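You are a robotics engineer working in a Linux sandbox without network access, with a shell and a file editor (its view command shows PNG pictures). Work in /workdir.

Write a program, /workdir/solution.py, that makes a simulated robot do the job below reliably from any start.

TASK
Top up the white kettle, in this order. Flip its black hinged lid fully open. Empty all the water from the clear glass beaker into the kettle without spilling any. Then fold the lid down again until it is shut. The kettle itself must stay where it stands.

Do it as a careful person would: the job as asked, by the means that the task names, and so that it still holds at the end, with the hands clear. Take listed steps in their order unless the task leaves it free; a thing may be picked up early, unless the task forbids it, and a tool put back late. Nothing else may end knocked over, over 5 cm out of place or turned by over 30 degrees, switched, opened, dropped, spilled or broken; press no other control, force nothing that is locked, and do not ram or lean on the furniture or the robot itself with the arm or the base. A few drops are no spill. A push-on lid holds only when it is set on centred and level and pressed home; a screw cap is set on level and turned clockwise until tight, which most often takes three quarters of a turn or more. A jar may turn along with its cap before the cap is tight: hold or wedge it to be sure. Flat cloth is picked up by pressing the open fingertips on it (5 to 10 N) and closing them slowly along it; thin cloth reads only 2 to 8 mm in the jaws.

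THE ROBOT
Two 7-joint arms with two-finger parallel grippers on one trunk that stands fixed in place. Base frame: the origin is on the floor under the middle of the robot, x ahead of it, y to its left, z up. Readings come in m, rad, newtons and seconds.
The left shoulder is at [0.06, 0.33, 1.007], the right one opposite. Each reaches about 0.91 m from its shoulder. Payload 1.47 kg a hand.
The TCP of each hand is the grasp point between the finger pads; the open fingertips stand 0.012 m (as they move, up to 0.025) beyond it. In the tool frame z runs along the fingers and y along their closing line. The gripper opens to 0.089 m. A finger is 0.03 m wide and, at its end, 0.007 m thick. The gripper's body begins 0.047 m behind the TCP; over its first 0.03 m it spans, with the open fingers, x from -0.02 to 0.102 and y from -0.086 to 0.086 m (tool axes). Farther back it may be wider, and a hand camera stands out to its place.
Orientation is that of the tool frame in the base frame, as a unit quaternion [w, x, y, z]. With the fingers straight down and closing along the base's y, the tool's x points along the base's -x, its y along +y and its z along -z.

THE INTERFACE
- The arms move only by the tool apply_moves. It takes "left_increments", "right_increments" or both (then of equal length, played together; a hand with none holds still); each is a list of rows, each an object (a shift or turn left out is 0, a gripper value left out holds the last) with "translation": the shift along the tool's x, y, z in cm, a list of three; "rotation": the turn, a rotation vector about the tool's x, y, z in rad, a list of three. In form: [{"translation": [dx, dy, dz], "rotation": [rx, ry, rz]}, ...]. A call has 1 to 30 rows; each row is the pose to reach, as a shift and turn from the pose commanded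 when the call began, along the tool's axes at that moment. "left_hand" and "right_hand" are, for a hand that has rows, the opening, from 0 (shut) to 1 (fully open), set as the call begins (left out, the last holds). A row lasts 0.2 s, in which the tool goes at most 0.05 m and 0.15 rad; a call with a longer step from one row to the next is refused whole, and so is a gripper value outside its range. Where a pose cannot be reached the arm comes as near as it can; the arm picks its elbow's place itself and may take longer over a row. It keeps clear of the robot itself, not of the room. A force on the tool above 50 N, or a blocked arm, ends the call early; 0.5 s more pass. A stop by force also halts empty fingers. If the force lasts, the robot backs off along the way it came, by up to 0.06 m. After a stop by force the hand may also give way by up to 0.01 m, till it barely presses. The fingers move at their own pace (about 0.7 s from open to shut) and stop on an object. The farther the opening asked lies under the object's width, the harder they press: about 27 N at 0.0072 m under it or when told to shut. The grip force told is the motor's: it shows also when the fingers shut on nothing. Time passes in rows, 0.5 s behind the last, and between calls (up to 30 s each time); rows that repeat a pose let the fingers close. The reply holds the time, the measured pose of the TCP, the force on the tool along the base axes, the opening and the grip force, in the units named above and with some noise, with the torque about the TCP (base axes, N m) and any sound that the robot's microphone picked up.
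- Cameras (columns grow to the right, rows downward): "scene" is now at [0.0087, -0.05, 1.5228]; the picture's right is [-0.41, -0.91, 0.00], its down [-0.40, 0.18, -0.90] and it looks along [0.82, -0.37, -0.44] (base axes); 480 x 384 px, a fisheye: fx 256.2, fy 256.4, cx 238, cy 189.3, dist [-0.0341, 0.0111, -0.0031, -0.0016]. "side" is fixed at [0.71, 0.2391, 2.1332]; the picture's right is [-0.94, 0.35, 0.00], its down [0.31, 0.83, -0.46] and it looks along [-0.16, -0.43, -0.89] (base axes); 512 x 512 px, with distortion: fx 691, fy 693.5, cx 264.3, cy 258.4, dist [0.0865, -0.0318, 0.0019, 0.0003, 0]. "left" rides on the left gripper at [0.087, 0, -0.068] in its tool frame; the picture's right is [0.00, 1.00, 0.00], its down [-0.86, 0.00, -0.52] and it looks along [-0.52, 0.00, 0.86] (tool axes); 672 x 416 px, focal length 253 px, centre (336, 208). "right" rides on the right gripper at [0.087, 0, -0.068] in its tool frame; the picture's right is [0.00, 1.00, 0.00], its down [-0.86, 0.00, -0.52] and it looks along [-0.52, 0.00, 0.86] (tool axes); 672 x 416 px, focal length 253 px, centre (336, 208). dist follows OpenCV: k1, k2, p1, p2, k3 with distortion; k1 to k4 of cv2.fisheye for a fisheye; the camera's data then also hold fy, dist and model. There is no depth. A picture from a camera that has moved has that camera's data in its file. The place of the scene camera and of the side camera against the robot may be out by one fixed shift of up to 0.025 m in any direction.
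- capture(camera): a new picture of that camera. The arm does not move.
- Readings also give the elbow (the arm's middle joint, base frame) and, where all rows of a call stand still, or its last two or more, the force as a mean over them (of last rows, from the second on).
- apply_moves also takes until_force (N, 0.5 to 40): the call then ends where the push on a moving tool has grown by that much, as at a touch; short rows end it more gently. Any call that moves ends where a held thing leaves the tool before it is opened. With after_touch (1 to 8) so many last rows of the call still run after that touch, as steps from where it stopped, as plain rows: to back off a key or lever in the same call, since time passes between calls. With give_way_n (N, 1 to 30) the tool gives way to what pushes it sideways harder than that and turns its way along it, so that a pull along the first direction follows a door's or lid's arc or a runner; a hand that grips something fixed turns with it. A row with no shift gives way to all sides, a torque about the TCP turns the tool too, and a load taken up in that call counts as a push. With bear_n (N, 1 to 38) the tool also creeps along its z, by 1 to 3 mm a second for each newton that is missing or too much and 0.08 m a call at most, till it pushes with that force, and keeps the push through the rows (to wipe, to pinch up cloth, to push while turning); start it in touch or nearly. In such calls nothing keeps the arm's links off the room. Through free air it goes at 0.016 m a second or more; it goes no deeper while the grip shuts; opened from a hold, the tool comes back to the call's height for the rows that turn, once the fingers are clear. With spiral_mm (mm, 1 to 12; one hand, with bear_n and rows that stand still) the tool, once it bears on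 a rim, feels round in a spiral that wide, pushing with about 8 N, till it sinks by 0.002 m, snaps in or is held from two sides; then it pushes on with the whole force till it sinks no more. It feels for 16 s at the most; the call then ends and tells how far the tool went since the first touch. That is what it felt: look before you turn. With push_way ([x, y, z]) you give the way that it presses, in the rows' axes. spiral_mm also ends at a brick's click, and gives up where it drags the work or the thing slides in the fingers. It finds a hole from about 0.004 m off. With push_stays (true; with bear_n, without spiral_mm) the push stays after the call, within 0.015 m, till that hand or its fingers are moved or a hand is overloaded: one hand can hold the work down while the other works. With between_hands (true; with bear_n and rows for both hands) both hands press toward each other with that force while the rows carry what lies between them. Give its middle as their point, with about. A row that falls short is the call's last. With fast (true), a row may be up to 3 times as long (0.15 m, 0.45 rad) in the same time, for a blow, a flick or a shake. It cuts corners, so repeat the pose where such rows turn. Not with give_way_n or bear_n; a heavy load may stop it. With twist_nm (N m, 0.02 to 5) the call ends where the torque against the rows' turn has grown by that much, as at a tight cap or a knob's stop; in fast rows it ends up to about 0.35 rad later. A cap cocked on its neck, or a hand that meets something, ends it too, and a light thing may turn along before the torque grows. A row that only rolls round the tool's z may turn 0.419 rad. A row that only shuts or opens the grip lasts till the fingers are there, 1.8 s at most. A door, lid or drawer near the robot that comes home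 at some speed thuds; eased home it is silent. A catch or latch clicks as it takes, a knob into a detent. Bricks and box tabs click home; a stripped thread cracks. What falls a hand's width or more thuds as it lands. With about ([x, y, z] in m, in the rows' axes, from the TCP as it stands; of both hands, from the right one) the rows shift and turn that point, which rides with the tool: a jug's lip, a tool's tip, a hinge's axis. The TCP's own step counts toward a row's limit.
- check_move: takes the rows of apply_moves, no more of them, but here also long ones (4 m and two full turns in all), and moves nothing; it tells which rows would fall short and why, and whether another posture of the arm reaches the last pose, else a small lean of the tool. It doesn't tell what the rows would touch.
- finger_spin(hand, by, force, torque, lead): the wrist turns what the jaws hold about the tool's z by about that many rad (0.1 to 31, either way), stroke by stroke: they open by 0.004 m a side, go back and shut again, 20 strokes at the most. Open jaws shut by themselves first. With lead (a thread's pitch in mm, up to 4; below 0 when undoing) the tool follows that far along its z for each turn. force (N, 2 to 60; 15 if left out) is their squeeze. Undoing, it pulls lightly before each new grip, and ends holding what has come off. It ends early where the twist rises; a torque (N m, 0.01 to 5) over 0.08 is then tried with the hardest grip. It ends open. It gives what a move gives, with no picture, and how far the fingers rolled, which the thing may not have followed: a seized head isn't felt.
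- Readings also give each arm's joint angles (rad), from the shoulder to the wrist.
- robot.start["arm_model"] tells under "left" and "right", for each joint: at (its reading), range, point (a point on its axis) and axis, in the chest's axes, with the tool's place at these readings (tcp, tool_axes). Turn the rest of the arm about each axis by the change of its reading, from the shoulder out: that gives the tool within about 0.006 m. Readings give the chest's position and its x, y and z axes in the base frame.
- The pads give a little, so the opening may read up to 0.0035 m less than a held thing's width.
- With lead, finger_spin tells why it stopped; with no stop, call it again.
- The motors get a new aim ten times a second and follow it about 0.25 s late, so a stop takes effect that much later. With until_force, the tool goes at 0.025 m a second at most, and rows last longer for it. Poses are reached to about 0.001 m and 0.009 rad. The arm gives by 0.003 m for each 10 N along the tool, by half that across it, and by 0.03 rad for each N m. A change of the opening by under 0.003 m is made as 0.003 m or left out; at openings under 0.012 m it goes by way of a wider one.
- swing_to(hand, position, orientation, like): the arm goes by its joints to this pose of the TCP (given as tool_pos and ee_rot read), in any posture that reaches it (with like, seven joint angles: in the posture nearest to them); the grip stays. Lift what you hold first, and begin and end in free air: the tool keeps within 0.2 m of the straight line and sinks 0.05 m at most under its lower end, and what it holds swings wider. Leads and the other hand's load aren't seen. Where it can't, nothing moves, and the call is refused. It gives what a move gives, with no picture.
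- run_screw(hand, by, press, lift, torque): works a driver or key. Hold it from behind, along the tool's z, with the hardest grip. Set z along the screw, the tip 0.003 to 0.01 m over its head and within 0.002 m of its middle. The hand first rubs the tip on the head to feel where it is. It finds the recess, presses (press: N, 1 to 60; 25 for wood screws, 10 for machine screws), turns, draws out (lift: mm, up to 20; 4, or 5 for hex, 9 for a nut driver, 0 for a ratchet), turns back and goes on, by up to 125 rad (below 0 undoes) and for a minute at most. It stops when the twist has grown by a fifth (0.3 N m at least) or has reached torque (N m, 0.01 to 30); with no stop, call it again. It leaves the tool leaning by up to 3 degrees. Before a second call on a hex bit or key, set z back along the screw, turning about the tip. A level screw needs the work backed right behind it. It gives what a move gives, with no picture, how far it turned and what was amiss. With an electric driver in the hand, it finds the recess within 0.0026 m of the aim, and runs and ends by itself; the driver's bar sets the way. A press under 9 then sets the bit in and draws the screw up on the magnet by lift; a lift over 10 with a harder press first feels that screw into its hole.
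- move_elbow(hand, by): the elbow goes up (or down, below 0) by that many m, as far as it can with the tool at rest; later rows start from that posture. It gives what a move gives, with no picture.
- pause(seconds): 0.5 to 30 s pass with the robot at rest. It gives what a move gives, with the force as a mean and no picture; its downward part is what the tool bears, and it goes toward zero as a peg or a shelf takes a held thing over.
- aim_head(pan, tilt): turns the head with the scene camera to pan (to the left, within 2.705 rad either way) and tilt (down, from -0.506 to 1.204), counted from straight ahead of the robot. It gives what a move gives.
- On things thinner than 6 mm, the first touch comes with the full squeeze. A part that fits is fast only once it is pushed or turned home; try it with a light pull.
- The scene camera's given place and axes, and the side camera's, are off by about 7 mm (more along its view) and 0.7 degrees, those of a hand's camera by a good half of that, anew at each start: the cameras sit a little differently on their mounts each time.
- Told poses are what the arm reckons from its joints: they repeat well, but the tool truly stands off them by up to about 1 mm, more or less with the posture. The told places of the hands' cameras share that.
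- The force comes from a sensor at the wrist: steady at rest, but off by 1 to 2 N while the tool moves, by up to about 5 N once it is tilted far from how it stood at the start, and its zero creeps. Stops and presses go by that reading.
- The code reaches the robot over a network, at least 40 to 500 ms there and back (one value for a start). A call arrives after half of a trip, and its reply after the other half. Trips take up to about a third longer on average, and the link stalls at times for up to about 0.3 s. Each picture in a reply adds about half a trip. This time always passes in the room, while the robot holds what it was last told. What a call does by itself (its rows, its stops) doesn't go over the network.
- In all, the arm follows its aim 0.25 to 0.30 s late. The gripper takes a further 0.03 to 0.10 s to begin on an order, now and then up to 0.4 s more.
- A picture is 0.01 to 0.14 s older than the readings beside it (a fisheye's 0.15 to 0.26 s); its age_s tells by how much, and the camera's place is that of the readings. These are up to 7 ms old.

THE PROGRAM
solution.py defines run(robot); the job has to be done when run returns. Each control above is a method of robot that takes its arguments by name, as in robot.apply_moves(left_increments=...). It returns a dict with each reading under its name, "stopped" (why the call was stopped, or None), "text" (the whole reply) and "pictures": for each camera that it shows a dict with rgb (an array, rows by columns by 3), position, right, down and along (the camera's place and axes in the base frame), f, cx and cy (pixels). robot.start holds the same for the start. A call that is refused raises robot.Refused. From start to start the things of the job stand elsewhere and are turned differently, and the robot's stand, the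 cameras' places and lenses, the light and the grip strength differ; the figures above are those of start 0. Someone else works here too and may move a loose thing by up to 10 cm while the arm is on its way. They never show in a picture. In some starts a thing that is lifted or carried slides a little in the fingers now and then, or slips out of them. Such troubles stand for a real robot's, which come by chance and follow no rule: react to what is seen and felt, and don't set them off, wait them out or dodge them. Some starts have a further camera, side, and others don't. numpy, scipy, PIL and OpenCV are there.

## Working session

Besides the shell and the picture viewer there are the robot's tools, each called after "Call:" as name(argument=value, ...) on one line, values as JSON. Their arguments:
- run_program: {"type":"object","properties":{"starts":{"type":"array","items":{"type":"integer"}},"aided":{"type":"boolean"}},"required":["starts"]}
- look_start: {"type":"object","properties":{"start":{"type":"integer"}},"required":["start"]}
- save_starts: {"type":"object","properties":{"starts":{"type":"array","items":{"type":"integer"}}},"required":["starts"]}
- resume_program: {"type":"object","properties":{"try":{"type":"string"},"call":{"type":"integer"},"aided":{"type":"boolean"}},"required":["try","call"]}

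Start 0 reads:
time_s: 0.0
left_tool_pos: [0.327, 0.3303, 1.2293]
left_ee_rot: [0.0, -0.001, 1.0, 0.0]
left_wrist_force: [0.0, 0.0, 0.0]
left_wrist_torque: [0.0, 0.0, 0.0]
left_opening: 0.0888
left_finger_force: 0.1
left_joint angles: [1.583, -0.923, -0.569, 1.686, -0.567, 2.213, -2.29]
left_elbow: [0.09, 0.537, 1.219]
right_tool_pos: [0.2139, -0.2378, 1.346]
right_ee_rot: [0.0, -0.001, 1.0, 0.001]
right_wrist_force: [0.0, 0.0, 0.0]
right_wrist_torque: [0.0, 0.0, 0.0]
right_opening: 0.0888
right_finger_force: 0.0
right_joint angles: [1.061, -0.475, -0.199, 1.22, -0.131, 2.382, -2.354]
right_elbow: [0.0261, -0.4118, 1.2911]
chest position: [-0.0, -0.0001, 1.007]
chest axes: [[1.0, 0.0004, 0.0], [-0.0004, 1.0, 0.0], [0.0, 0.0, 1.0]]
head pan, tilt: [-0.424, 0.459]
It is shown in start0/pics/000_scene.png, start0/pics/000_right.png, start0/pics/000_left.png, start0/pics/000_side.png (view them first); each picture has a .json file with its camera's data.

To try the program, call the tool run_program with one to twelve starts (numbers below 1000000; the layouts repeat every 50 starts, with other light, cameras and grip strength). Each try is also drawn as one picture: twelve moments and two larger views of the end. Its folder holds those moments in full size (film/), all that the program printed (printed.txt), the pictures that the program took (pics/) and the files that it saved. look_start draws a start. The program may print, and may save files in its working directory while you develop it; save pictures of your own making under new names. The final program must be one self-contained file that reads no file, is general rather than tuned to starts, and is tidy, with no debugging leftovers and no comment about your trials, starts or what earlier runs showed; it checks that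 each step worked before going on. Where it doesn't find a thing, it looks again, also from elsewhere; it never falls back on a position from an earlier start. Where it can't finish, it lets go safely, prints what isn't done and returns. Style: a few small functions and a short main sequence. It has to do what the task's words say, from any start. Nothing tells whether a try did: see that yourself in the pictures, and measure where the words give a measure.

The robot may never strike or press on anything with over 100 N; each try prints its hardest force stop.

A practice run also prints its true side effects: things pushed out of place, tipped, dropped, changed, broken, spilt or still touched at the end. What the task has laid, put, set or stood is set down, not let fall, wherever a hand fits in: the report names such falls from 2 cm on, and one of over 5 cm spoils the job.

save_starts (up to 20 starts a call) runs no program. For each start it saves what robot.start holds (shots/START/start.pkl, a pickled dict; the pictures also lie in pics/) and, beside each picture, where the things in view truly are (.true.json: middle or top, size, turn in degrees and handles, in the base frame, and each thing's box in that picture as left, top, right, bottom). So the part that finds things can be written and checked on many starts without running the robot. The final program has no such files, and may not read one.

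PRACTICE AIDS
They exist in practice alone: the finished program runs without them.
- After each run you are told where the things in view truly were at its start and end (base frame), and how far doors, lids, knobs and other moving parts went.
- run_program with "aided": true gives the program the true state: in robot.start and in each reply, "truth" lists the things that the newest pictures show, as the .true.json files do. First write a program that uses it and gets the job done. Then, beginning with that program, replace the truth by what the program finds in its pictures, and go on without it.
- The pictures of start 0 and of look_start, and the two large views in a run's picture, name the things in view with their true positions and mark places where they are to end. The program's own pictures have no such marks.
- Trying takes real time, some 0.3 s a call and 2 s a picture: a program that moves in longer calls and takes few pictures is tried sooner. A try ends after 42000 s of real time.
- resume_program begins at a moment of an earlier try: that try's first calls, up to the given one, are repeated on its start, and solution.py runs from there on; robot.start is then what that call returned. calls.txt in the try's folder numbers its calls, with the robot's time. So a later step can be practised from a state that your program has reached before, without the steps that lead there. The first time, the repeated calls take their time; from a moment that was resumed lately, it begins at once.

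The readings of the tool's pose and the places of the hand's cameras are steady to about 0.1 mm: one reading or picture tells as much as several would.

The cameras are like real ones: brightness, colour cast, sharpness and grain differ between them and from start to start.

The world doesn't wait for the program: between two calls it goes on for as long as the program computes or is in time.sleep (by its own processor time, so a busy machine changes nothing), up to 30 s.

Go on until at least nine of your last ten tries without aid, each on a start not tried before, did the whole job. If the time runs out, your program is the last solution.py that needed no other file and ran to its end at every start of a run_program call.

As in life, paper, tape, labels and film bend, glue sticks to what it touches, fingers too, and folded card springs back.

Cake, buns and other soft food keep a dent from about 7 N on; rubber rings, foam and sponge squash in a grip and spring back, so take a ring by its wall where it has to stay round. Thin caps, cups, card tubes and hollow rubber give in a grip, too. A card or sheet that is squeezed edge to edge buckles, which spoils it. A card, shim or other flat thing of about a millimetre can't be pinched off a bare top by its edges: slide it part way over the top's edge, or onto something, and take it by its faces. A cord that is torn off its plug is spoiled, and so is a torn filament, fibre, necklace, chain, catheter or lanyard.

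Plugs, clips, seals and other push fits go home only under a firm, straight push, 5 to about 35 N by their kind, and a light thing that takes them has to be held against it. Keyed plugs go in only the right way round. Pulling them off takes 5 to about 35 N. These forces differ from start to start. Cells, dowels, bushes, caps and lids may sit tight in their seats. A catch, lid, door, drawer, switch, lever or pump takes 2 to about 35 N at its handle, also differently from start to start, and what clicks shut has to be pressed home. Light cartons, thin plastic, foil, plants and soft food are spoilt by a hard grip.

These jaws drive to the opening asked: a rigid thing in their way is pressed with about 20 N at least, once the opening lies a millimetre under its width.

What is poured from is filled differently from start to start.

```bash
cd /workdir; ls -laR . | head -50; cat start0/pics/*.json; nproc; free -g; python3 -c "import cv2, scipy, numpy; print(cv2.__version__, scipy.__version__, numpy.__version__)"; pip list 2>/dev/null
```

```text
.:
total 16
drwxr-xr-x  4 agent agent 4096 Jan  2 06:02 .
drwxr-xr-x 22 root  root  4096 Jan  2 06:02 ..
drwxr-xr-x  2 agent agent 4096 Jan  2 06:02 pics
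drwxr-xr-x  3 agent agent 4096 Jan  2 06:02 start0

./pics:
total 8
drwxr-xr-x 2 agent agent 4096 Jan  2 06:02 .
drwxr-xr-x 4 agent agent 4096 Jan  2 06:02 ..

./start0:
total 12
drwxr-xr-x 3 agent agent 4096 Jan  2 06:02 .
drwxr-xr-x 4 agent agent 4096 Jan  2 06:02 ..
drwxr-xr-x 2 agent agent 4096 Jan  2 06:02 pics

./start0/pics:
total 1564
drwxr-xr-x 2 agent agent   4096 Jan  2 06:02 .
drwxr-xr-x 3 agent agent   4096 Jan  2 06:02 ..
-rw-r--r-- 1 agent agent    195 Jan  1  1970 000_left.json
-rw-r--r-- 1 agent agent 382230 Jan  1  1970 000_left.png
-rw-r--r-- 1 agent agent    191 Jan  1  1970 000_right.json
-rw-r--r-- 1 agent agent 502730 Jan  1  1970 000_right.png
-rw-r--r-- 1 agent agent    276 Jan  1  1970 000_scene.json
-rw-r--r-- 1 agent agent 244246 Jan  1  1970 000_scene.png
-rw-r--r-- 1 agent agent    270 Jan  1  1970 000_side.json
-rw-r--r-- 1 agent agent 440786 Jan  1  1970 000_side.png
{"position": [0.2389, 0.3293, 1.2954], "right": [-0.0013, 1.0, 0.0012], "down": [0.8562, 0.0004, 0.5167], "along": [0.5167, 0.0017, -0.8562], "f": 252.7, "cx": 336.0, "cy": 208.0, "age_s": 0.054}{"position": [0.1263, -0.238, 1.4138], "right": [-0.0017, 1.0, 0.0019], "down": [0.856, 0.0005, 0.517], "along": [0.517, 0.0024, -0.856], "f": 252.7, "cx": 336.0, "cy": 208.0, "age_s": 0.035}{"position": [0.0087, -0.05, 1.5228], "right": [-0.4115, -0.9114, 0.0], "down": [-0.4042, 0.1825, -0.8963], "along": [0.8169, -0.3688, -0.4435], "f": 256.2, "cx": 238.0, "cy": 189.3, "fy": 256.4, "dist": [-0.0341, 0.0111, -0.0031, -0.0016], "model": "fisheye", "age_s": 0.233}{"position": [0.71, 0.2391, 2.1332], "right": [-0.936, 0.352, 0.0], "down": [0.3119, 0.8293, -0.4636], "along": [-0.1632, -0.434, -0.886], "f": 691.0, "cx": 264.3, "cy": 258.4, "fy": 693.5, "dist": [0.0865, -0.0318, 0.0019, 0.0003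, 0], "model": "radial", "age_s": 0.042}2
               total        used        free      shared  buff/cache   available
Mem:               3           0           3           0           0           3
Swap:              0           0           0
4.12.0 1.16.1 2.3.5
```

View /workdir/start0/pics/000_scene.png

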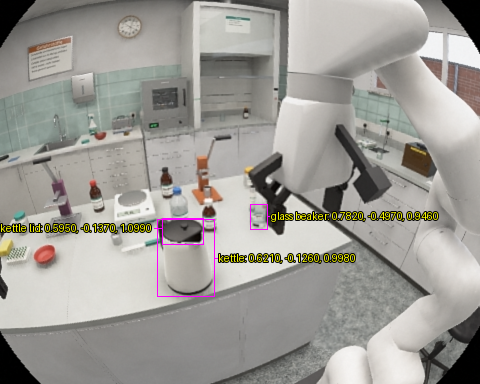

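View /workdir/start0/pics/000_right.png

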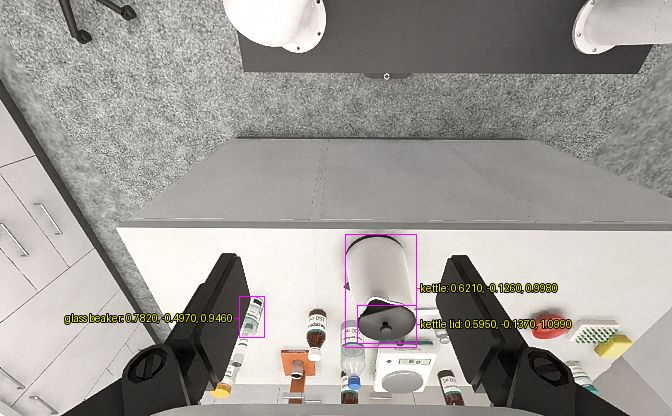

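View /workdir/start0/pics/000_left.png

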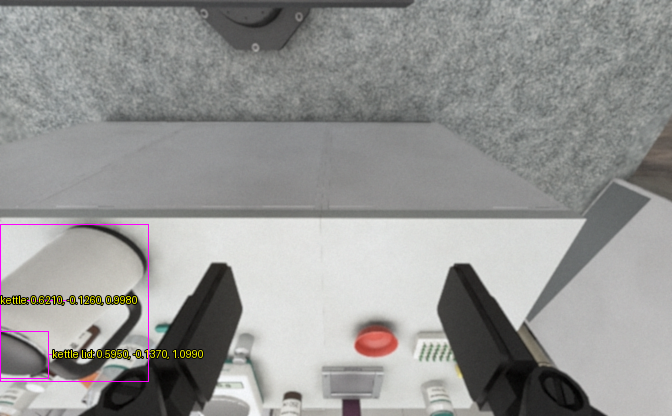

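View /workdir/start0/pics/000_side.png

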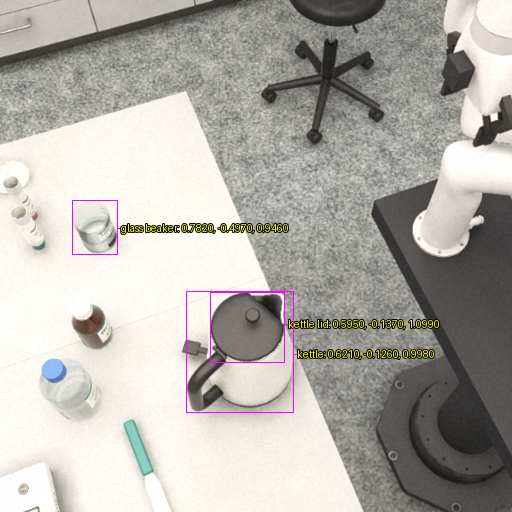

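Call:
save_starts(starts=[0,1,2,3,4,5,6,7,8,9,10,11,12,13,14,15,16,17,18,19])

```text
shots/0: start.pkl, pics/000_scene.true.json, pics/000_right.true.json, pics/000_left.true.json, pics/000_side.true.json
shots/1: start.pkl, pics/000_scene.true.json, pics/000_right.true.json, pics/000_left.true.json, pics/000_side.true.json
shots/2: start.pkl, pics/000_scene.true.json, pics/000_right.true.json, pics/000_left.true.json, pics/000_side.true.json
shots/3: start.pkl, pics/000_scene.true.json, pics/000_right.true.json, pics/000_left.true.json, pics/000_side.true.json
shots/4: start.pkl, pics/000_scene.true.json, pics/000_right.true.json, pics/000_left.true.json, pics/000_side.true.json
shots/5: start.pkl, pics/000_scene.true.json, pics/000_right.true.json, pics/000_left.true.json, pics/000_side.true.json
shots/6: start.pkl, pics/000_scene.true.json, pics/000_right.true.json, pics/000_left.true.json, pics/000_side.true.json
shots/7: start.pkl, pics/000_scene.true.json, pics/000_right.true.json, pics/000_left.true.json, pics/000_side.true.json
shots/8: start.pkl, pics/000_scene.true.json, pics/000_right.true.json, pics/000_left.true.json, pics/000_side.true.json
shots/9: start.pkl, pics/000_scene.true.json, pics/000_right.true.json, pics/000_left.true.json, pics/000_side.true.json
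shots/10: start.pkl, pics/000_scene.true.json, pics/000_right.true.json, pics/000_left.true.json, pics/000_side.true.json
shots/11: start.pkl, pics/000_scene.true.json, pics/000_right.true.json, pics/000_left.true.json, pics/000_side.true.json
shots/12: start.pkl, pics/000_scene.true.json, pics/000_right.true.json, pics/000_left.true.json, pics/000_side.true.json
shots/13: start.pkl, pics/000_scene.true.json, pics/000_right.true.json, pics/000_left.true.json, pics/000_side.true.json
shots/14: start.pkl, pics/000_scene.true.json, pics/000_right.true.json, pics/000_left.true.json, pics/000_side.true.json
shots/15: start.pkl, pics/000_scene.true.json, pics/000_right.true.json, pics/000_left.true.json, pics/000_side.true.json
shots/16: start.pkl, pics/000_scene.true.json, pics/000_right.true.json, pics/000_left.true.json, pics/000_side.true.json
shots/17: start.pkl, pics/000_scene.true.json, pics/000_right.true.json, pics/000_left.true.json, pics/000_side.true.json
shots/18: start.pkl, pics/000_scene.true.json, pics/000_right.true.json, pics/000_left.true.json, pics/000_side.true.json
shots/19: start.pkl, pics/000_scene.true.json, pics/000_right.true.json, pics/000_left.true.json, pics/000_side.true.json
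```

```bash
cd /workdir; ls shots/0 shots/0/pics; cat shots/0/pics/*.true.json; python3 -c "
import pickle,pprint
d=pickle.load(open('shots/0/start.pkl','rb'))
for k,v in d.items():
    if k=='pictures':
        for c,p in v.items(): print(c,{a:(b if a!='rgb' else b.shape) for a,b in p.items()})
    else: print(k); pprint.pprint(v,width=200)
"
```

```text
shots/0:
pics
start.pkl

shots/0/pics:
000_left.json
000_left.png
000_left.true.json
000_right.json
000_right.png
000_right.true.json
000_scene.json
000_scene.png
000_scene.true.json
000_side.json
000_side.png
000_side.true.json
{"time_s": 0.0, "things": [{"name": "kettle lid", "centre": [0.595, -0.137, 1.099], "handles": [[0.58, -0.144, 1.122]], "moves": "turns", "axis": [-0.42, 0.91, 0.0], "pivot": [0.648, -0.113, 1.099], "now": -0.0, "shut_open": [0.0, 82.0], "box": [0, 331, 48, 378]}, {"name": "glass beaker", "centre": [0.782, -0.497, 0.946], "size": [0.072, 0.07, 0.092], "yaw": -134.0, "tilt": 0, "foot_top_z": [0.9, 0.992]}, {"name": "kettle", "centre": [0.621, -0.126, 0.998], "size": [0.219, 0.156, 0.196], "yaw": 25.0, "tilt": 0, "foot_top_z": [0.9, 1.096], "handles": [[0.706, -0.086, 1.013]], "box": [0, 224, 148, 381]}]}{"time_s": 0.0, "things": [{"name": "kettle lid", "centre": [0.595, -0.137, 1.099], "handles": [[0.58, -0.144, 1.122]], "moves": "turns", "axis": [-0.42, 0.91, 0.0], "pivot": [0.648, -0.113, 1.099], "now": -0.0, "shut_open": [0.0, 82.0], "box": [357, 305, 416, 343]}, {"name": "glass beaker", "centre": [0.782, -0.497, 0.946], "size": [0.072, 0.07, 0.092], "yaw": -134.0, "tilt": 0, "foot_top_z": [0.9, 0.992], "box": [239, 296, 264, 337]}, {"name": "kettle", "centre": [0.621, -0.126, 0.998], "size": [0.219, 0.156, 0.196], "yaw": 25.0, "tilt": 0, "foot_top_z": [0.9, 1.096], "handles": [[0.706, -0.086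, 1.013]], "box": [345, 234, 416, 347]}]}{"time_s": 0.0, "things": [{"name": "kettle lid", "centre": [0.595, -0.137, 1.099], "handles": [[0.58, -0.144, 1.122]], "moves": "turns", "axis": [-0.42, 0.91, 0.0], "pivot": [0.648, -0.113, 1.099], "now": -0.0, "shut_open": [0.0, 82.0], "box": [162, 218, 203, 244]}, {"name": "glass beaker", "centre": [0.782, -0.497, 0.946], "size": [0.072, 0.07, 0.092], "yaw": -134.0, "tilt": 0, "foot_top_z": [0.9, 0.992], "box": [250, 204, 267, 229]}, {"name": "kettle", "centre": [0.621, -0.126, 0.998], "size": [0.219, 0.156, 0.196], "yaw": 25.0, "tilt": 0, "foot_top_z": [0.9, 1.096], "handles": [[0.706, -0.086, 1.013]], "box": [157, 219, 214, 296]}]}{"time_s": 0.0, "things": [{"name": "kettle lid", "centre": [0.595, -0.137, 1.099], "handles": [[0.58, -0.144, 1.122]], "moves": "turns", "axis": [-0.42, 0.91, 0.0], "pivot": [0.648, -0.113, 1.099], "now": -0.0, "shut_open": [0.0, 82.0], "box": [210, 292, 284, 362]}, {"name": "glass beaker", "centre": [0.782, -0.497, 0.946], "size": [0.072, 0.07, 0.092], "yaw": -134.0, "tilt": 0, "foot_top_z": [0.9, 0.992], "box": [72, 200, 117, 254]}, {"name": "kettle", "centre": [0.621, -0.126, 0.998], "size": [0.219, 0.156, 0.196], "yaw": 25.0, "tilt": 0, "foot_top_z": [0.9, 1.096], "handles": [[0.706, -0.086, 1.013]], "box": [186, 291, 293, 412]}]}stopped
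None
text
('time_s: 0.0\n'
 'left_tool_pos: [0.327, 0.3303, 1.2293]\n'
 'left_ee_rot: [0.0, -0.001, 1.0, 0.0]\n'
 'left_wrist_force: [0.0, 0.0, 0.0]\n'
 'left_wrist_torque: [0.0, 0.0, 0.0]\n'
 'left_opening: 0.0888\n'
 'left_finger_force: 0.1\n'
 'left_joint angles: [1.583, -0.923, -0.569, 1.686, -0.567, 2.213, -2.29]\n'
 'left_elbow: [0.09, 0.537, 1.219]\n'
 'right_tool_pos: [0.2139, -0.2378, 1.346]\n'
 'right_ee_rot: [0.0, -0.001, 1.0, 0.001]\n'
 'right_wrist_force: [0.0, 0.0, 0.0]\n'
 'right_wrist_torque: [0.0, 0.0, 0.0]\n'
 'right_opening: 0.0888\n'
 'right_finger_force: 0.0\n'
 'right_joint angles: [1.061, -0.475, -0.199, 1.22, -0.131, 2.382, -2.354]\n'
 'right_elbow: [0.0261, -0.4118, 1.2911]\n'
 'chest position: [-0.0, -0.0001, 1.007]\n'
 'chest axes: [[1.0, 0.0004, 0.0], [-0.0004, 1.0, 0.0], [0.0, 0.0, 1.0]]\n'
 'head pan, tilt: [-0.424, 0.459]')
time_s
0.0
left_tool_pos
[0.327, 0.3303, 1.2293]
left_ee_rot
[0.0, -0.001, 1.0, 0.0]
left_wrist_force
[0.0, 0.0, 0.0]
left_wrist_torque
[0.0, 0.0, 0.0]
left_opening
0.0888
left_finger_force
0.1
left_joint angles
[1.583, -0.923, -0.569, 1.686, -0.567, 2.213, -2.29]
left_elbow
[0.09, 0.537, 1.219]
right_tool_pos
[0.2139, -0.2378, 1.346]
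right_ee_rot
[0.0, -0.001, 1.0, 0.001]
right_wrist_force
[0.0, 0.0, 0.0]
right_wrist_torque
[0.0, 0.0, 0.0]
right_opening
0.0888
right_finger_force
0.0
right_joint angles
[1.061, -0.475, -0.199, 1.22, -0.131, 2.382, -2.354]
right_elbow
[0.0261, -0.4118, 1.2911]
chest position
[-0.0, -0.0001, 1.007]
chest axes
[[1.0, 0.0004, 0.0], [-0.0004, 1.0, 0.0], [0.0, 0.0, 1.0]]
head pan, tilt
[-0.424, 0.459]
scene {'position': array([ 0.0087, -0.05  ,  1.5228]), 'right': array([-0.4115, -0.9114,  0.    ]), 'down': array([-0.4042,  0.1825, -0.8963]), 'along': array([ 0.8169, -0.3688, -0.4435]), 'f': 256.2, 'cx': 238.0, 'cy': 189.3, 'fy': 256.4, 'dist': array([-0.0341,  0.0111, -0.0031, -0.0016]), 'model': 'fisheye', 'age_s': 0.233, 'rgb': (384, 480, 3)}
right {'position': array([ 0.1263, -0.238 ,  1.4138]), 'right': array([-0.0017,  1.    ,  0.0019]), 'down': array([8.56e-01, 5.00e-04, 5.17e-01]), 'along': array([ 0.517 ,  0.0024, -0.856 ]), 'f': 252.7, 'cx': 336.0, 'cy': 208.0, 'age_s': 0.035, 'rgb': (416, 672, 3)}
left {'position': array([0.2389, 0.3293, 1.2954]), 'right': array([-0.0013,  1.    ,  0.0012]), 'down': array([8.562e-01, 4.000e-04, 5.167e-01]), 'along': array([ 0.5167,  0.0017, -0.8562]), 'f': 252.7, 'cx': 336.0, 'cy': 208.0, 'age_s': 0.054, 'rgb': (416, 672, 3)}
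side {'position': array([0.71  , 0.2391, 2.1332]), 'right': array([-0.936,  0.352,  0.   ]), 'down': array([ 0.3119,  0.8293, -0.4636]), 'along': array([-0.1632, -0.434 , -0.886 ]), 'f': 691.0, 'cx': 264.3, 'cy': 258.4, 'fy': 693.5, 'dist': array([ 0.0865, -0.0318,  0.0019,  0.0003,  0.    ]), 'model': 'radial', 'age_s': 0.042, 'rgb': (512, 512, 3)}
arm_model
{'left': {'at': [1.58249, -0.92415, -0.56863, 1.68669, -0.56688, 2.21255, -2.28987],
          'axis': [[0.0, 0.0, -1.0], [0.9999, -0.0117, 0.0], [-0.0094, -0.798, -0.6025], [0.8464, 0.3145, -0.4298], [-0.5278, 0.6029, -0.5983], [0.7521, 0.6591, 0.0007], [-0.0003, -0.0008, 1.0]],
          'point': [[0.06, 0.33, 0.0], [0.06, 0.33, 0.0], [0.0627, 0.5638, 0.1765], [0.0907, 0.5368, 0.2118], [0.277, 0.3872, 0.4692], [0.277, 0.3872, 0.4692], [0.3271, 0.3301, 0.3721]],
          'range': [[-3.05433, 3.05433], [-2.02458, 2.05949], [-3.05433, 3.05433], [-0.05236, 3.15905], [-3.05433, 3.05433], [-1.65806, 3.10669], [-3.05433, 3.05433]],
          'slides': [False, False, False, False, False, False, False],
          'tcp': [0.3271, 0.3302, 0.2223],
          'tool_axes': [[-1.0, -0.0006, -0.0003], [-0.0006, 1.0, 0.0008], [0.0003, 0.0008, -1.0]]},
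 'right': {'at': [1.06081, -0.4749, -0.19897, 1.21999, -0.13125, 2.38272, -2.35515],
           'axis': [[0.0, 0.0, 1.0], [-0.8727, 0.4882, 0.0], [-0.2233, -0.3991, 0.8893], [-0.7696, 0.6321, 0.0904], [0.485, 0.4867, 0.7266], [-0.7087, 0.7056, 0.0005], [0.0006, 0.0013, -1.0]],
           'point': [[0.06, -0.33, 0.0], [0.06, -0.33, 0.0], [-0.0054, -0.4469, 0.2606], [0.026, -0.4121, 0.2841], [0.1599, -0.2921, 0.5857], [0.1599, -0.2921, 0.5857], [0.2136, -0.2381, 0.4888]],
           'range': [[-3.05433, 3.05433], [-2.02458, 2.05949], [-3.05433, 3.05433], [-0.05236, 3.15905], [-3.05433, 3.05433], [-1.65806, 3.10669], [-3.05433, 3.05433]],
           'slides': [False, False, False, False, False, False, False],
           'tcp': [0.2137, -0.2379, 0.339],
           'tool_axes': [[-1.0, -0.0011, -0.0006], [-0.0011, 1.0, 0.0013], [0.0006, 0.0013, -1.0]]}}
```

Call:
save_starts(starts=[20,21,22,23,24,25,26,27,28,29,30,31,32,33,34,35,36,37,38,39])

```text
shots/20: start.pkl, pics/000_scene.true.json, pics/000_right.true.json, pics/000_left.true.json, pics/000_side.true.json
shots/21: start.pkl, pics/000_scene.true.json, pics/000_right.true.json, pics/000_left.true.json, pics/000_side.true.json
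shots/22: start.pkl, pics/000_scene.true.json, pics/000_right.true.json, pics/000_left.true.json, pics/000_side.true.json
shots/23: start.pkl, pics/000_scene.true.json, pics/000_right.true.json, pics/000_left.true.json, pics/000_side.true.json
shots/24: start.pkl, pics/000_scene.true.json, pics/000_right.true.json, pics/000_left.true.json, pics/000_side.true.json
shots/25: start.pkl, pics/000_scene.true.json, pics/000_right.true.json, pics/000_left.true.json, pics/000_side.true.json
shots/26: start.pkl, pics/000_scene.true.json, pics/000_right.true.json, pics/000_left.true.json, pics/000_side.true.json
shots/27: start.pkl, pics/000_scene.true.json, pics/000_right.true.json, pics/000_left.true.json, pics/000_side.true.json
shots/28: start.pkl, pics/000_scene.true.json, pics/000_right.true.json, pics/000_left.true.json, pics/000_side.true.json
shots/29: start.pkl, pics/000_scene.true.json, pics/000_right.true.json, pics/000_left.true.json, pics/000_side.true.json
shots/30: start.pkl, pics/000_scene.true.json, pics/000_right.true.json, pics/000_left.true.json, pics/000_side.true.json
shots/31: start.pkl, pics/000_scene.true.json, pics/000_right.true.json, pics/000_left.true.json, pics/000_side.true.json
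shots/32: start.pkl, pics/000_scene.true.json, pics/000_right.true.json, pics/000_left.true.json, pics/000_side.true.json
shots/33: start.pkl, pics/000_scene.true.json, pics/000_right.true.json, pics/000_left.true.json, pics/000_side.true.json
shots/34: start.pkl, pics/000_scene.true.json, pics/000_right.true.json, pics/000_left.true.json, pics/000_side.true.json
shots/35: start.pkl, pics/000_scene.true.json, pics/000_right.true.json, pics/000_left.true.json, pics/000_side.true.json
shots/36: start.pkl, pics/000_scene.true.json, pics/000_right.true.json, pics/000_left.true.json, pics/000_side.true.json
shots/37: start.pkl, pics/000_scene.true.json, pics/000_right.true.json, pics/000_left.true.json, pics/000_side.true.json
shots/38: start.pkl, pics/000_scene.true.json, pics/000_right.true.json, pics/000_left.true.json, pics/000_side.true.json
shots/39: start.pkl, pics/000_scene.true.json, pics/000_right.true.json, pics/000_left.true.json, pics/000_side.true.json
```

```bash
cd /workdir; cat > summ.py <<'E'
import pickle,json,glob,os,numpy as np
for s in sorted(int(x) for x in os.listdir('shots')):
    d=pickle.load(open(f'shots/{s}/start.pkl','rb'))
    T={}
    for f in glob.glob(f'shots/{s}/pics/*.true.json'):
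        for t in json.load(open(f))['things']: T[t['name']]=t
    k=T.get('kettle');l=T.get('kettle lid');b=T.get('glass beaker')
    print(s,list(d['pictures'])[-1],'K',k['centre'],k['size'],k['yaw'],k['foot_top_z'],'L',l['centre'],l['handles'],l['pivot'],l['shut_open'],l['now'])
    print('     B',b['centre'],b['size'],b['foot_top_z'],'chest',d['chest position'],d['right_tool_pos'],d['left_tool_pos'],d['head pan, tilt'], [n for n in T if n not in('kettle','kettle lid','glass beaker')])
E
python3 summ.py
```

```text
0 side K [0.621, -0.126, 0.998] [0.219, 0.156, 0.196] 25.0 [0.9, 1.096] L [0.595, -0.137, 1.099] [[0.58, -0.144, 1.122]] [0.648, -0.113, 1.099] [0.0, 82.0] -0.0
     B [0.782, -0.497, 0.946] [0.072, 0.07, 0.092] [0.9, 0.992] chest [-0.0, -0.0001, 1.007] [0.2139, -0.2378, 1.346] [0.327, 0.3303, 1.2293] [-0.424, 0.459] []
1 side K [0.648, 0.076, 0.998] [0.219, 0.156, 0.196] -4.0 [0.9, 1.096] L [0.62, 0.079, 1.099] [[0.604, 0.079, 1.122]] [0.678, 0.074, 1.099] [0.0, 82.0] -0.0
     B [0.719, -0.112, 0.946] [0.072, 0.07, 0.092] [0.9, 0.992] chest [0.0001, -0.0002, 1.007] [0.2912, -0.1333, 1.3461] [0.3008, 0.1092, 1.3458] [-0.129, 0.478] []
2 side K [0.566, 0.141, 0.998] [0.219, 0.156, 0.196] 163.0 [0.9, 1.096] L [0.593, 0.132, 1.099] [[0.608, 0.128, 1.122]] [0.537, 0.15, 1.099] [0.0, 82.0] -0.0
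     B [0.627, -0.128, 0.946] [0.072, 0.07, 0.092] [0.9, 0.992] chest [-0.0, 0.0, 1.0071] [0.3048, -0.0969, 1.3458] [0.2718, 0.1698, 1.3458] [0.284, 0.799] []
3 side K [0.579, -0.038, 0.998] [0.219, 0.156, 0.196] 92.0 [0.9, 1.096] L [0.579, -0.066, 1.099] [[0.581, -0.083, 1.122]] [0.578, -0.008, 1.099] [0.0, 82.0] -0.0
     B [0.584, -0.381, 0.946] [0.072, 0.07, 0.092] [0.9, 0.992] chest [0.0001, 0.0001, 1.0071] [0.2608, -0.1855, 1.3453] [0.3269, 0.3301, 1.2294] [-0.133, 0.948] []
4 side K [0.606, 0.281, 0.998] [0.219, 0.156, 0.196] 69.0 [0.9, 1.096] L [0.596, 0.255, 1.099] [[0.59, 0.239, 1.122]] [0.617, 0.309, 1.099] [0.0, 82.0] -0.0
     B [0.704, -0.018, 0.946] [0.072, 0.07, 0.092] [0.9, 0.992] chest [-0.0001, 0.0001, 1.0071] [0.3116, -0.0745, 1.3445] [0.2421, 0.2095, 1.3461] [0.253, 0.89] []
5 side K [0.653, 0.162, 0.998] [0.219, 0.156, 0.196] -82.0 [0.9, 1.096] L [0.65, 0.19, 1.099] [[0.647, 0.206, 1.122]] [0.657, 0.132, 1.099] [0.0, 82.0] -0.0
     B [0.702, -0.213, 0.946] [0.072, 0.07, 0.092] [0.9, 0.992] chest [0.0001, -0.0001, 1.0069] [0.2972, -0.1192, 1.3456] [0.2814, 0.1527, 1.3459] [-0.237, 0.658] []
6 side K [0.631, -0.087, 0.998] [0.219, 0.156, 0.196] -168.0 [0.9, 1.096] L [0.659, -0.081, 1.099] [[0.675, -0.077, 1.122]] [0.602, -0.093, 1.099] [0.0, 82.0] -0.0
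     B [0.637, -0.365, 0.946] [0.072, 0.07, 0.092] [0.9, 0.992] chest [0.0, -0.0001, 1.007] [0.2517, -0.198, 1.3464] [0.4341, 0.3298, 1.2296] [0.021, 0.291] []
7 side K [0.557, 0.031, 0.998] [0.219, 0.156, 0.196] 162.0 [0.9, 1.096] L [0.584, 0.022, 1.099] [[0.599, 0.017, 1.122]] [0.529, 0.04, 1.099] [0.0, 82.0] -0.0
     B [0.742, -0.189, 0.946] [0.072, 0.07, 0.092] [0.9, 0.992] chest [-0.0, -0.0002, 1.0071] [0.2901, -0.1363, 1.3457] [0.3087, 0.087, 1.3458] [0.288, 0.387] []
8 side K [0.606, 0.013, 0.998] [0.219, 0.156, 0.196] 105.0 [0.9, 1.096] L [0.613, -0.014, 1.099] [[0.617, -0.029, 1.122]] [0.598, 0.042, 1.099] [0.0, 82.0] -0.0
     B [0.69, -0.216, 0.946] [0.072, 0.07, 0.092] [0.9, 0.992] chest [0.0, 0.0002, 1.0072] [0.2912, -0.1334, 1.3459] [0.3016, 0.1082, 1.3462] [-0.276, 0.34] []
9 side K [0.629, -0.071, 0.998] [0.219, 0.156, 0.196] 29.0 [0.9, 1.096] L [0.605, -0.085, 1.099] [[0.591, -0.093, 1.122]] [0.656, -0.057, 1.099] [0.0, 82.0] -0.0
     B [0.728, -0.264, 0.946] [0.072, 0.07, 0.092] [0.9, 0.992] chest [-0.0001, 0.0, 1.0071] [0.2441, -0.2064, 1.3459] [0.3268, 0.3302, 1.2295] [-0.04, 0.504] []
10 side K [0.66, 0.175, 0.998] [0.219, 0.156, 0.196] -102.0 [0.9, 1.096] L [0.667, 0.202, 1.099] [[0.67, 0.218, 1.122]] [0.654, 0.145, 1.099] [0.0, 82.0] -0.0
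     B [0.64, -0.218, 0.946] [0.072, 0.07, 0.092] [0.9, 0.992] chest [-0.0, 0.0, 1.0072] [0.2966, -0.1209, 1.3457] [0.2962, 0.1224, 1.3462] [0.066, 0.326] []
11 side K [0.661, 0.129, 0.998] [0.219, 0.156, 0.196] -179.0 [0.9, 1.096] L [0.689, 0.129, 1.099] [[0.705, 0.13, 1.122]] [0.63, 0.128, 1.099] [0.0, 82.0] -0.0
     B [0.733, -0.17, 0.946] [0.072, 0.07, 0.092] [0.9, 0.992] chest [-0.0001, 0.0003, 1.0072] [0.3029, -0.1043, 1.346] [0.2844, 0.149, 1.346] [0.367, 0.658] []
12 side K [0.651, 0.236, 0.998] [0.219, 0.156, 0.196] 30.0 [0.9, 1.096] L [0.627, 0.222, 1.099] [[0.613, 0.214, 1.122]] [0.677, 0.251, 1.099] [0.0, 82.0] -0.0
     B [0.611, -0.233, 0.946] [0.072, 0.07, 0.092] [0.9, 0.992] chest [0.0001, 0.0002, 1.0071] [0.3277, -0.3299, 1.2291] [0.2868, 0.1422, 1.3458] [-0.157, 0.885] []
13 side K [0.527, 0.009, 0.998] [0.219, 0.156, 0.196] 79.0 [0.9, 1.096] L [0.521, -0.019, 1.099] [[0.518, -0.035, 1.122]] [0.533, 0.038, 1.099] [0.0, 82.0] -0.0
     B [0.74, -0.209, 0.946] [0.072, 0.07, 0.092] [0.9, 0.992] chest [0.0001, 0.0, 1.007] [0.2648, -0.1804, 1.346] [0.3269, 0.3301, 1.2292] [-0.314, 1.04] []
14 side K [0.626, 0.122, 0.998] [0.219, 0.156, 0.196] 27.0 [0.9, 1.096] L [0.601, 0.11, 1.099] [[0.587, 0.102, 1.122]] [0.653, 0.136, 1.099] [0.0, 82.0] -0.0
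     B [0.59, -0.238, 0.946] [0.072, 0.07, 0.092] [0.9, 0.992] chest [0.0, -0.0, 1.0071] [0.2999, -0.1125, 1.3454] [0.2828, 0.1496, 1.3458] [-0.122, 0.62] []
15 side K [0.601, -0.022, 0.998] [0.219, 0.156, 0.196] -152.0 [0.9, 1.096] L [0.626, -0.009, 1.099] [[0.64, -0.001, 1.122]] [0.575, -0.036, 1.099] [0.0, 82.0] -0.0
     B [0.696, -0.446, 0.946] [0.072, 0.07, 0.092] [0.9, 0.992] chest [0.0, 0.0001, 1.0071] [0.2374, -0.2147, 1.3459] [0.4337, 0.3298, 1.2293] [0.01, 0.958] ['kettle switch']
16 side K [0.578, -0.134, 0.998] [0.219, 0.156, 0.196] 100.0 [0.9, 1.096] L [0.583, -0.162, 1.099] [[0.586, -0.178, 1.122]] [0.573, -0.104, 1.099] [0.0, 82.0] -0.0
     B [0.699, -0.403, 0.946] [0.072, 0.07, 0.092] [0.9, 0.992] chest [0.0001, 0.0002, 1.007] [0.2247, -0.2291, 1.3461] [0.3273, 0.33, 1.2291] [-0.241, 0.93] []
17 side K [0.157, 0.611, 0.998] [0.219, 0.156, 0.196] -78.0 [0.9, 1.096] L [0.152, 0.638, 1.099] [[0.148, 0.654, 1.122]] [0.164, 0.581, 1.099] [0.0, 82.0] -0.0
     B [0.511, 0.419, 0.946] [0.072, 0.07, 0.092] [0.9, 0.992] chest [0.0, 0.0001, 1.0069] [0.3272, -0.33, 1.2296] [0.1946, 0.2541, 1.3461] [1.33, 0.518] []
18 side K [0.577, -0.052, 0.998] [0.219, 0.156, 0.196] -148.0 [0.9, 1.096] L [0.601, -0.037, 1.099] [[0.615, -0.028, 1.122]] [0.552, -0.068, 1.099] [0.0, 82.0] -0.0
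     B [0.633, -0.362, 0.946] [0.072, 0.07, 0.092] [0.9, 0.992] chest [0.0, -0.0002, 1.007] [0.2523, -0.1976, 1.3457] [0.3272, 0.33, 1.2293] [-0.175, 0.538] []
19 side K [0.633, 0.142, 0.998] [0.219, 0.156, 0.196] 90.0 [0.9, 1.096] L [0.632, 0.114, 1.099] [[0.633, 0.098, 1.122]] [0.633, 0.173, 1.099] [0.0, 82.0] -0.0
     B [0.709, -0.223, 0.946] [0.072, 0.07, 0.092] [0.9, 0.992] chest [-0.0, 0.0, 1.0071] [0.3082, -0.0903, 1.3456] [0.3005, 0.1092, 1.346] [-0.082, 0.351] []
20 side K [0.69, 0.24, 0.998] [0.219, 0.156, 0.196] 163.0 [0.9, 1.096] L [0.716, 0.231, 1.099] [[0.732, 0.226, 1.122]] [0.661, 0.249, 1.099] [0.0, 82.0] -0.0
     B [0.563, -0.206, 0.946] [0.072, 0.07, 0.092] [0.9, 0.992] chest [0.0002, 0.0001, 1.0069] [0.3098, -0.0809, 1.3458] [0.2653, 0.1794, 1.3465] [-0.241, 0.408] []
21 side K [0.606, -0.027, 0.998] [0.219, 0.156, 0.196] 106.0 [0.9, 1.096] L [0.614, -0.054, 1.099] [[0.619, -0.069, 1.122]] [0.598, 0.002, 1.099] [0.0, 82.0] -0.0
     B [0.826, -0.493, 0.946] [0.072, 0.07, 0.092] [0.9, 0.992] chest [-0.0001, -0.0002, 1.0071] [0.259, -0.1885, 1.346] [0.434, 0.3303, 1.229] [0.166, 0.766] []
22 side K [0.65, 0.126, 0.998] [0.219, 0.156, 0.196] -87.0 [0.9, 1.096] L [0.649, 0.154, 1.099] [[0.647, 0.17, 1.122]] [0.652, 0.096, 1.099] [0.0, 82.0] -0.0
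     B [0.734, -0.224, 0.946] [0.072, 0.07, 0.092] [0.9, 0.992] chest [-0.0001, -0.0001, 1.007] [0.3002, -0.1117, 1.3453] [0.3006, 0.1103, 1.3462] [0.286, 0.888] []
23 side K [0.633, -0.15, 0.998] [0.219, 0.156, 0.196] 104.0 [0.9, 1.096] L [0.639, -0.178, 1.099] [[0.643, -0.194, 1.122]] [0.626, -0.121, 1.099] [0.0, 82.0] -0.0
     B [0.765, -0.429, 0.946] [0.072, 0.07, 0.092] [0.9, 0.992] chest [0.0002, -0.0, 1.007] [0.2464, -0.2052, 1.346] [0.3266, 0.3295, 1.229] [-0.44, 0.81] []
24 side K [0.665, -0.028, 0.998] [0.219, 0.156, 0.196] -73.0 [0.9, 1.096] L [0.658, -0.001, 1.099] [[0.652, 0.015, 1.122]] [0.674, -0.056, 1.099] [0.0, 82.0] -0.0
     B [0.58, -0.266, 0.946] [0.072, 0.07, 0.092] [0.9, 0.992] chest [-0.0001, 0.0, 1.0069] [0.2659, -0.1778, 1.3455] [0.4334, 0.3308, 1.23] [0.164, 0.789] []
25 side K [0.583, 0.265, 0.998] [0.219, 0.156, 0.196] 109.0 [0.9, 1.096] L [0.591, 0.238, 1.099] [[0.597, 0.223, 1.122]] [0.573, 0.293, 1.099] [0.0, 82.0] -0.0
     B [0.722, -0.129, 0.946] [0.072, 0.07, 0.092] [0.9, 0.992] chest [0.0, 0.0002, 1.007] [0.3271, -0.3306, 1.2285] [0.2519, 0.1984, 1.3461] [-0.11, 1.051] []
26 side K [0.697, 0.161, 0.998] [0.219, 0.156, 0.196] 83.0 [0.9, 1.096] L [0.693, 0.134, 1.099] [[0.691, 0.117, 1.122]] [0.7, 0.191, 1.099] [0.0, 82.0] -0.0
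     B [0.786, -0.511, 0.946] [0.072, 0.07, 0.092] [0.9, 0.992] chest [0.0, 0.0, 1.007] [0.2703, -0.1725, 1.3455] [0.3092, 0.084, 1.346] [-0.23, 0.483] []
27 side K [0.582, 0.151, 0.998] [0.219, 0.156, 0.196] -114.0 [0.9, 1.096] L [0.594, 0.177, 1.099] [[0.6, 0.192, 1.122]] [0.57, 0.124, 1.099] [0.0, 82.0] -0.0
     B [0.688, -0.388, 0.946] [0.072, 0.07, 0.092] [0.9, 0.992] chest [-0.0002, 0.0001, 1.007] [0.303, -0.1064, 1.3453] [0.3079, 0.0889, 1.3458] [-0.358, 0.721] []
28 side K [0.608, 0.339, 0.998] [0.219, 0.156, 0.196] -69.0 [0.9, 1.096] L [0.599, 0.365, 1.099] [[0.592, 0.38, 1.122]] [0.619, 0.311, 1.099] [0.0, 82.0] -0.0
     B [0.567, -0.178, 0.946] [0.072, 0.07, 0.092] [0.9, 0.992] chest [-0.0003, -0.0, 1.0069] [0.3272, -0.3302, 1.2291] [0.209, 0.583, 1.346] [-0.052, 0.864] []
29 side K [0.646, 0.192, 0.998] [0.219, 0.156, 0.196] -145.0 [0.9, 1.096] L [0.67, 0.208, 1.099] [[0.683, 0.217, 1.122]] [0.622, 0.174, 1.099] [0.0, 82.0] -0.0
     B [0.568, -0.106, 0.946] [0.072, 0.07, 0.092] [0.9, 0.992] chest [-0.0001, -0.0001, 1.0068] [0.3109, -0.0783, 1.3457] [0.2713, 0.17, 1.3461] [0.106, 0.49] []
30 side K [0.62, -0.006, 0.998] [0.219, 0.156, 0.196] 178.0 [0.9, 1.096] L [0.648, -0.008, 1.099] [[0.664, -0.008, 1.122]] [0.59, -0.005, 1.099] [0.0, 82.0] -0.0
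     B [0.663, -0.38, 0.946] [0.072, 0.07, 0.092] [0.9, 0.992] chest [0.0002, 0.0, 1.007] [0.2469, -0.2045, 1.3462] [0.327, 0.3301, 1.2297] [-0.264, 0.323] []
31 side K [0.636, 0.149, 0.998] [0.219, 0.156, 0.196] 49.0 [0.9, 1.096] L [0.618, 0.128, 1.099] [[0.608, 0.115, 1.122]] [0.656, 0.172, 1.099] [0.0, 82.0] -0.0
     B [0.714, -0.111, 0.946] [0.072, 0.07, 0.092] [0.9, 0.992] chest [0.0, 0.0, 1.0068] [0.3008, -0.1108, 1.3455] [0.2783, 0.1588, 1.3457] [-0.003, 0.339] []
32 side K [0.658, 0.18, 0.998] [0.219, 0.156, 0.196] 164.0 [0.9, 1.096] L [0.684, 0.172, 1.099] [[0.7, 0.168, 1.122]] [0.629, 0.188, 1.099] [0.0, 82.0] -0.0
     B [0.607, -0.266, 0.946] [0.072, 0.07, 0.092] [0.9, 0.992] chest [-0.0, 0.0001, 1.007] [0.2967, -0.1213, 1.3448] [0.2744, 0.1659, 1.345] [-0.318, 0.436] []
33 side K [0.699, 0.26, 0.998] [0.219, 0.156, 0.196] 23.0 [0.9, 1.096] L [0.673, 0.25, 1.099] [[0.658, 0.243, 1.122]] [0.727, 0.272, 1.099] [0.0, 82.0] -0.0
     B [0.668, -0.223, 0.946] [0.072, 0.07, 0.092] [0.9, 0.992] chest [-0.0001, 0.0, 1.007] [0.3273, -0.33, 1.2292] [0.2443, 0.5589, 1.3459] [-0.18, 0.831] []
34 side K [0.569, 0.287, 0.998] [0.219, 0.156, 0.196] -23.0 [0.9, 1.096] L [0.543, 0.298, 1.099] [[0.528, 0.304, 1.122]] [0.597, 0.275, 1.099] [0.0, 82.0] -0.0
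     B [0.53, -0.066, 0.946] [0.072, 0.07, 0.092] [0.9, 0.992] chest [-0.0, -0.0002, 1.007] [0.3273, -0.33, 1.2289] [0.2514, 0.199, 1.3457] [0.18, 0.976] []
35 side K [0.612, 0.03, 0.998] [0.219, 0.156, 0.196] 107.0 [0.9, 1.096] L [0.62, 0.003, 1.099] [[0.625, -0.012, 1.122]] [0.604, 0.059, 1.099] [0.0, 82.0] -0.0
     B [0.738, -0.217, 0.946] [0.072, 0.07, 0.092] [0.9, 0.992] chest [-0.0002, 0.0001, 1.007] [0.2759, -0.1628, 1.3461] [0.3104, 0.08, 1.3458] [-0.201, 0.436] []
36 side K [0.656, -0.114, 0.998] [0.219, 0.156, 0.196] -14.0 [0.9, 1.096] L [0.628, -0.106, 1.099] [[0.613, -0.103, 1.122]] [0.685, -0.121, 1.099] [0.0, 82.0] -0.0
     B [0.588, -0.324, 0.946] [0.072, 0.07, 0.092] [0.9, 0.992] chest [-0.0001, -0.0002, 1.007] [0.2538, -0.1956, 1.3458] [0.4338, 0.3298, 1.2294] [-0.539, 0.665] []
37 side K [0.656, 0.208, 0.998] [0.219, 0.156, 0.196] 144.0 [0.9, 1.096] L [0.678, 0.191, 1.099] [[0.691, 0.182, 1.122]] [0.631, 0.226, 1.099] [0.0, 82.0] -0.0
     B [0.837, -0.201, 0.946] [0.072, 0.07, 0.092] [0.9, 0.992] chest [-0.0001, 0.0002, 1.007] [0.3092, -0.0835, 1.3454] [0.2731, 0.1676, 1.3457] [-0.15, 0.852] []
38 side K [0.69, 0.066, 0.998] [0.219, 0.156, 0.196] 170.0 [0.9, 1.096] L [0.718, 0.06, 1.099] [[0.734, 0.058, 1.122]] [0.661, 0.071, 1.099] [0.0, 82.0] -0.0
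     B [0.744, -0.226, 0.946] [0.072, 0.07, 0.092] [0.9, 0.992] chest [0.0, 0.0002, 1.007] [0.2914, -0.1328, 1.3466] [0.3062, 0.0943, 1.3462] [0.222, 0.941] []
39 side K [0.629, -0.055, 0.998] [0.219, 0.156, 0.196] 42.0 [0.9, 1.096] L [0.608, -0.073, 1.099] [[0.597, -0.084, 1.122]] [0.652, -0.034, 1.099] [0.0, 82.0] -0.0
     B [0.564, -0.269, 0.946] [0.072, 0.07, 0.092] [0.9, 0.992] chest [-0.0001, 0.0, 1.007] [0.2481, -0.2018, 1.3454] [0.4337, 0.3303, 1.2293] [0.131, 0.492] []
```

```bash
cd /workdir; mkdir -p v; cat > mont.py <<'E'
import sys,cv2,numpy as np
def mont(files,out,cols,scale=1.0,labels=None):
    ims=[cv2.imread(f) if isinstance(f,str) else f for f in files]
    ims=[cv2.resize(i,None,fx=scale,fy=scale,interpolation=cv2.INTER_AREA if scale<1 else cv2.INTER_CUBIC) for i in ims]
    h=max(i.shape[0] for i in ims);w=max(i.shape[1] for i in ims)
    rows=(len(ims)+cols-1)//cols
    M=np.zeros((rows*h,cols*w,3),np.uint8)
    for n,i in enumerate(ims):
        i=i.copy()
        if labels: cv2.putText(i,str(labels[n]),(5,20),0,0.6,(0,0,255),2)
        M[n//cols*h:n//cols*h+i.shape[0],n%cols*w:n%cols*w+i.shape[1]]=i
    cv2.imwrite(out,M)
E
python3 -c "
from mont import *
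mont([f'shots/{s}/pics/000_side.png' for s in range(12)],'v/side0.png',4,0.9,list(range(12)))
mont([f'shots/{s}/pics/000_scene.png' for s in range(12)],'v/scene0.png',4,1,list(range(12)))
"
```

```text
(no output)
```

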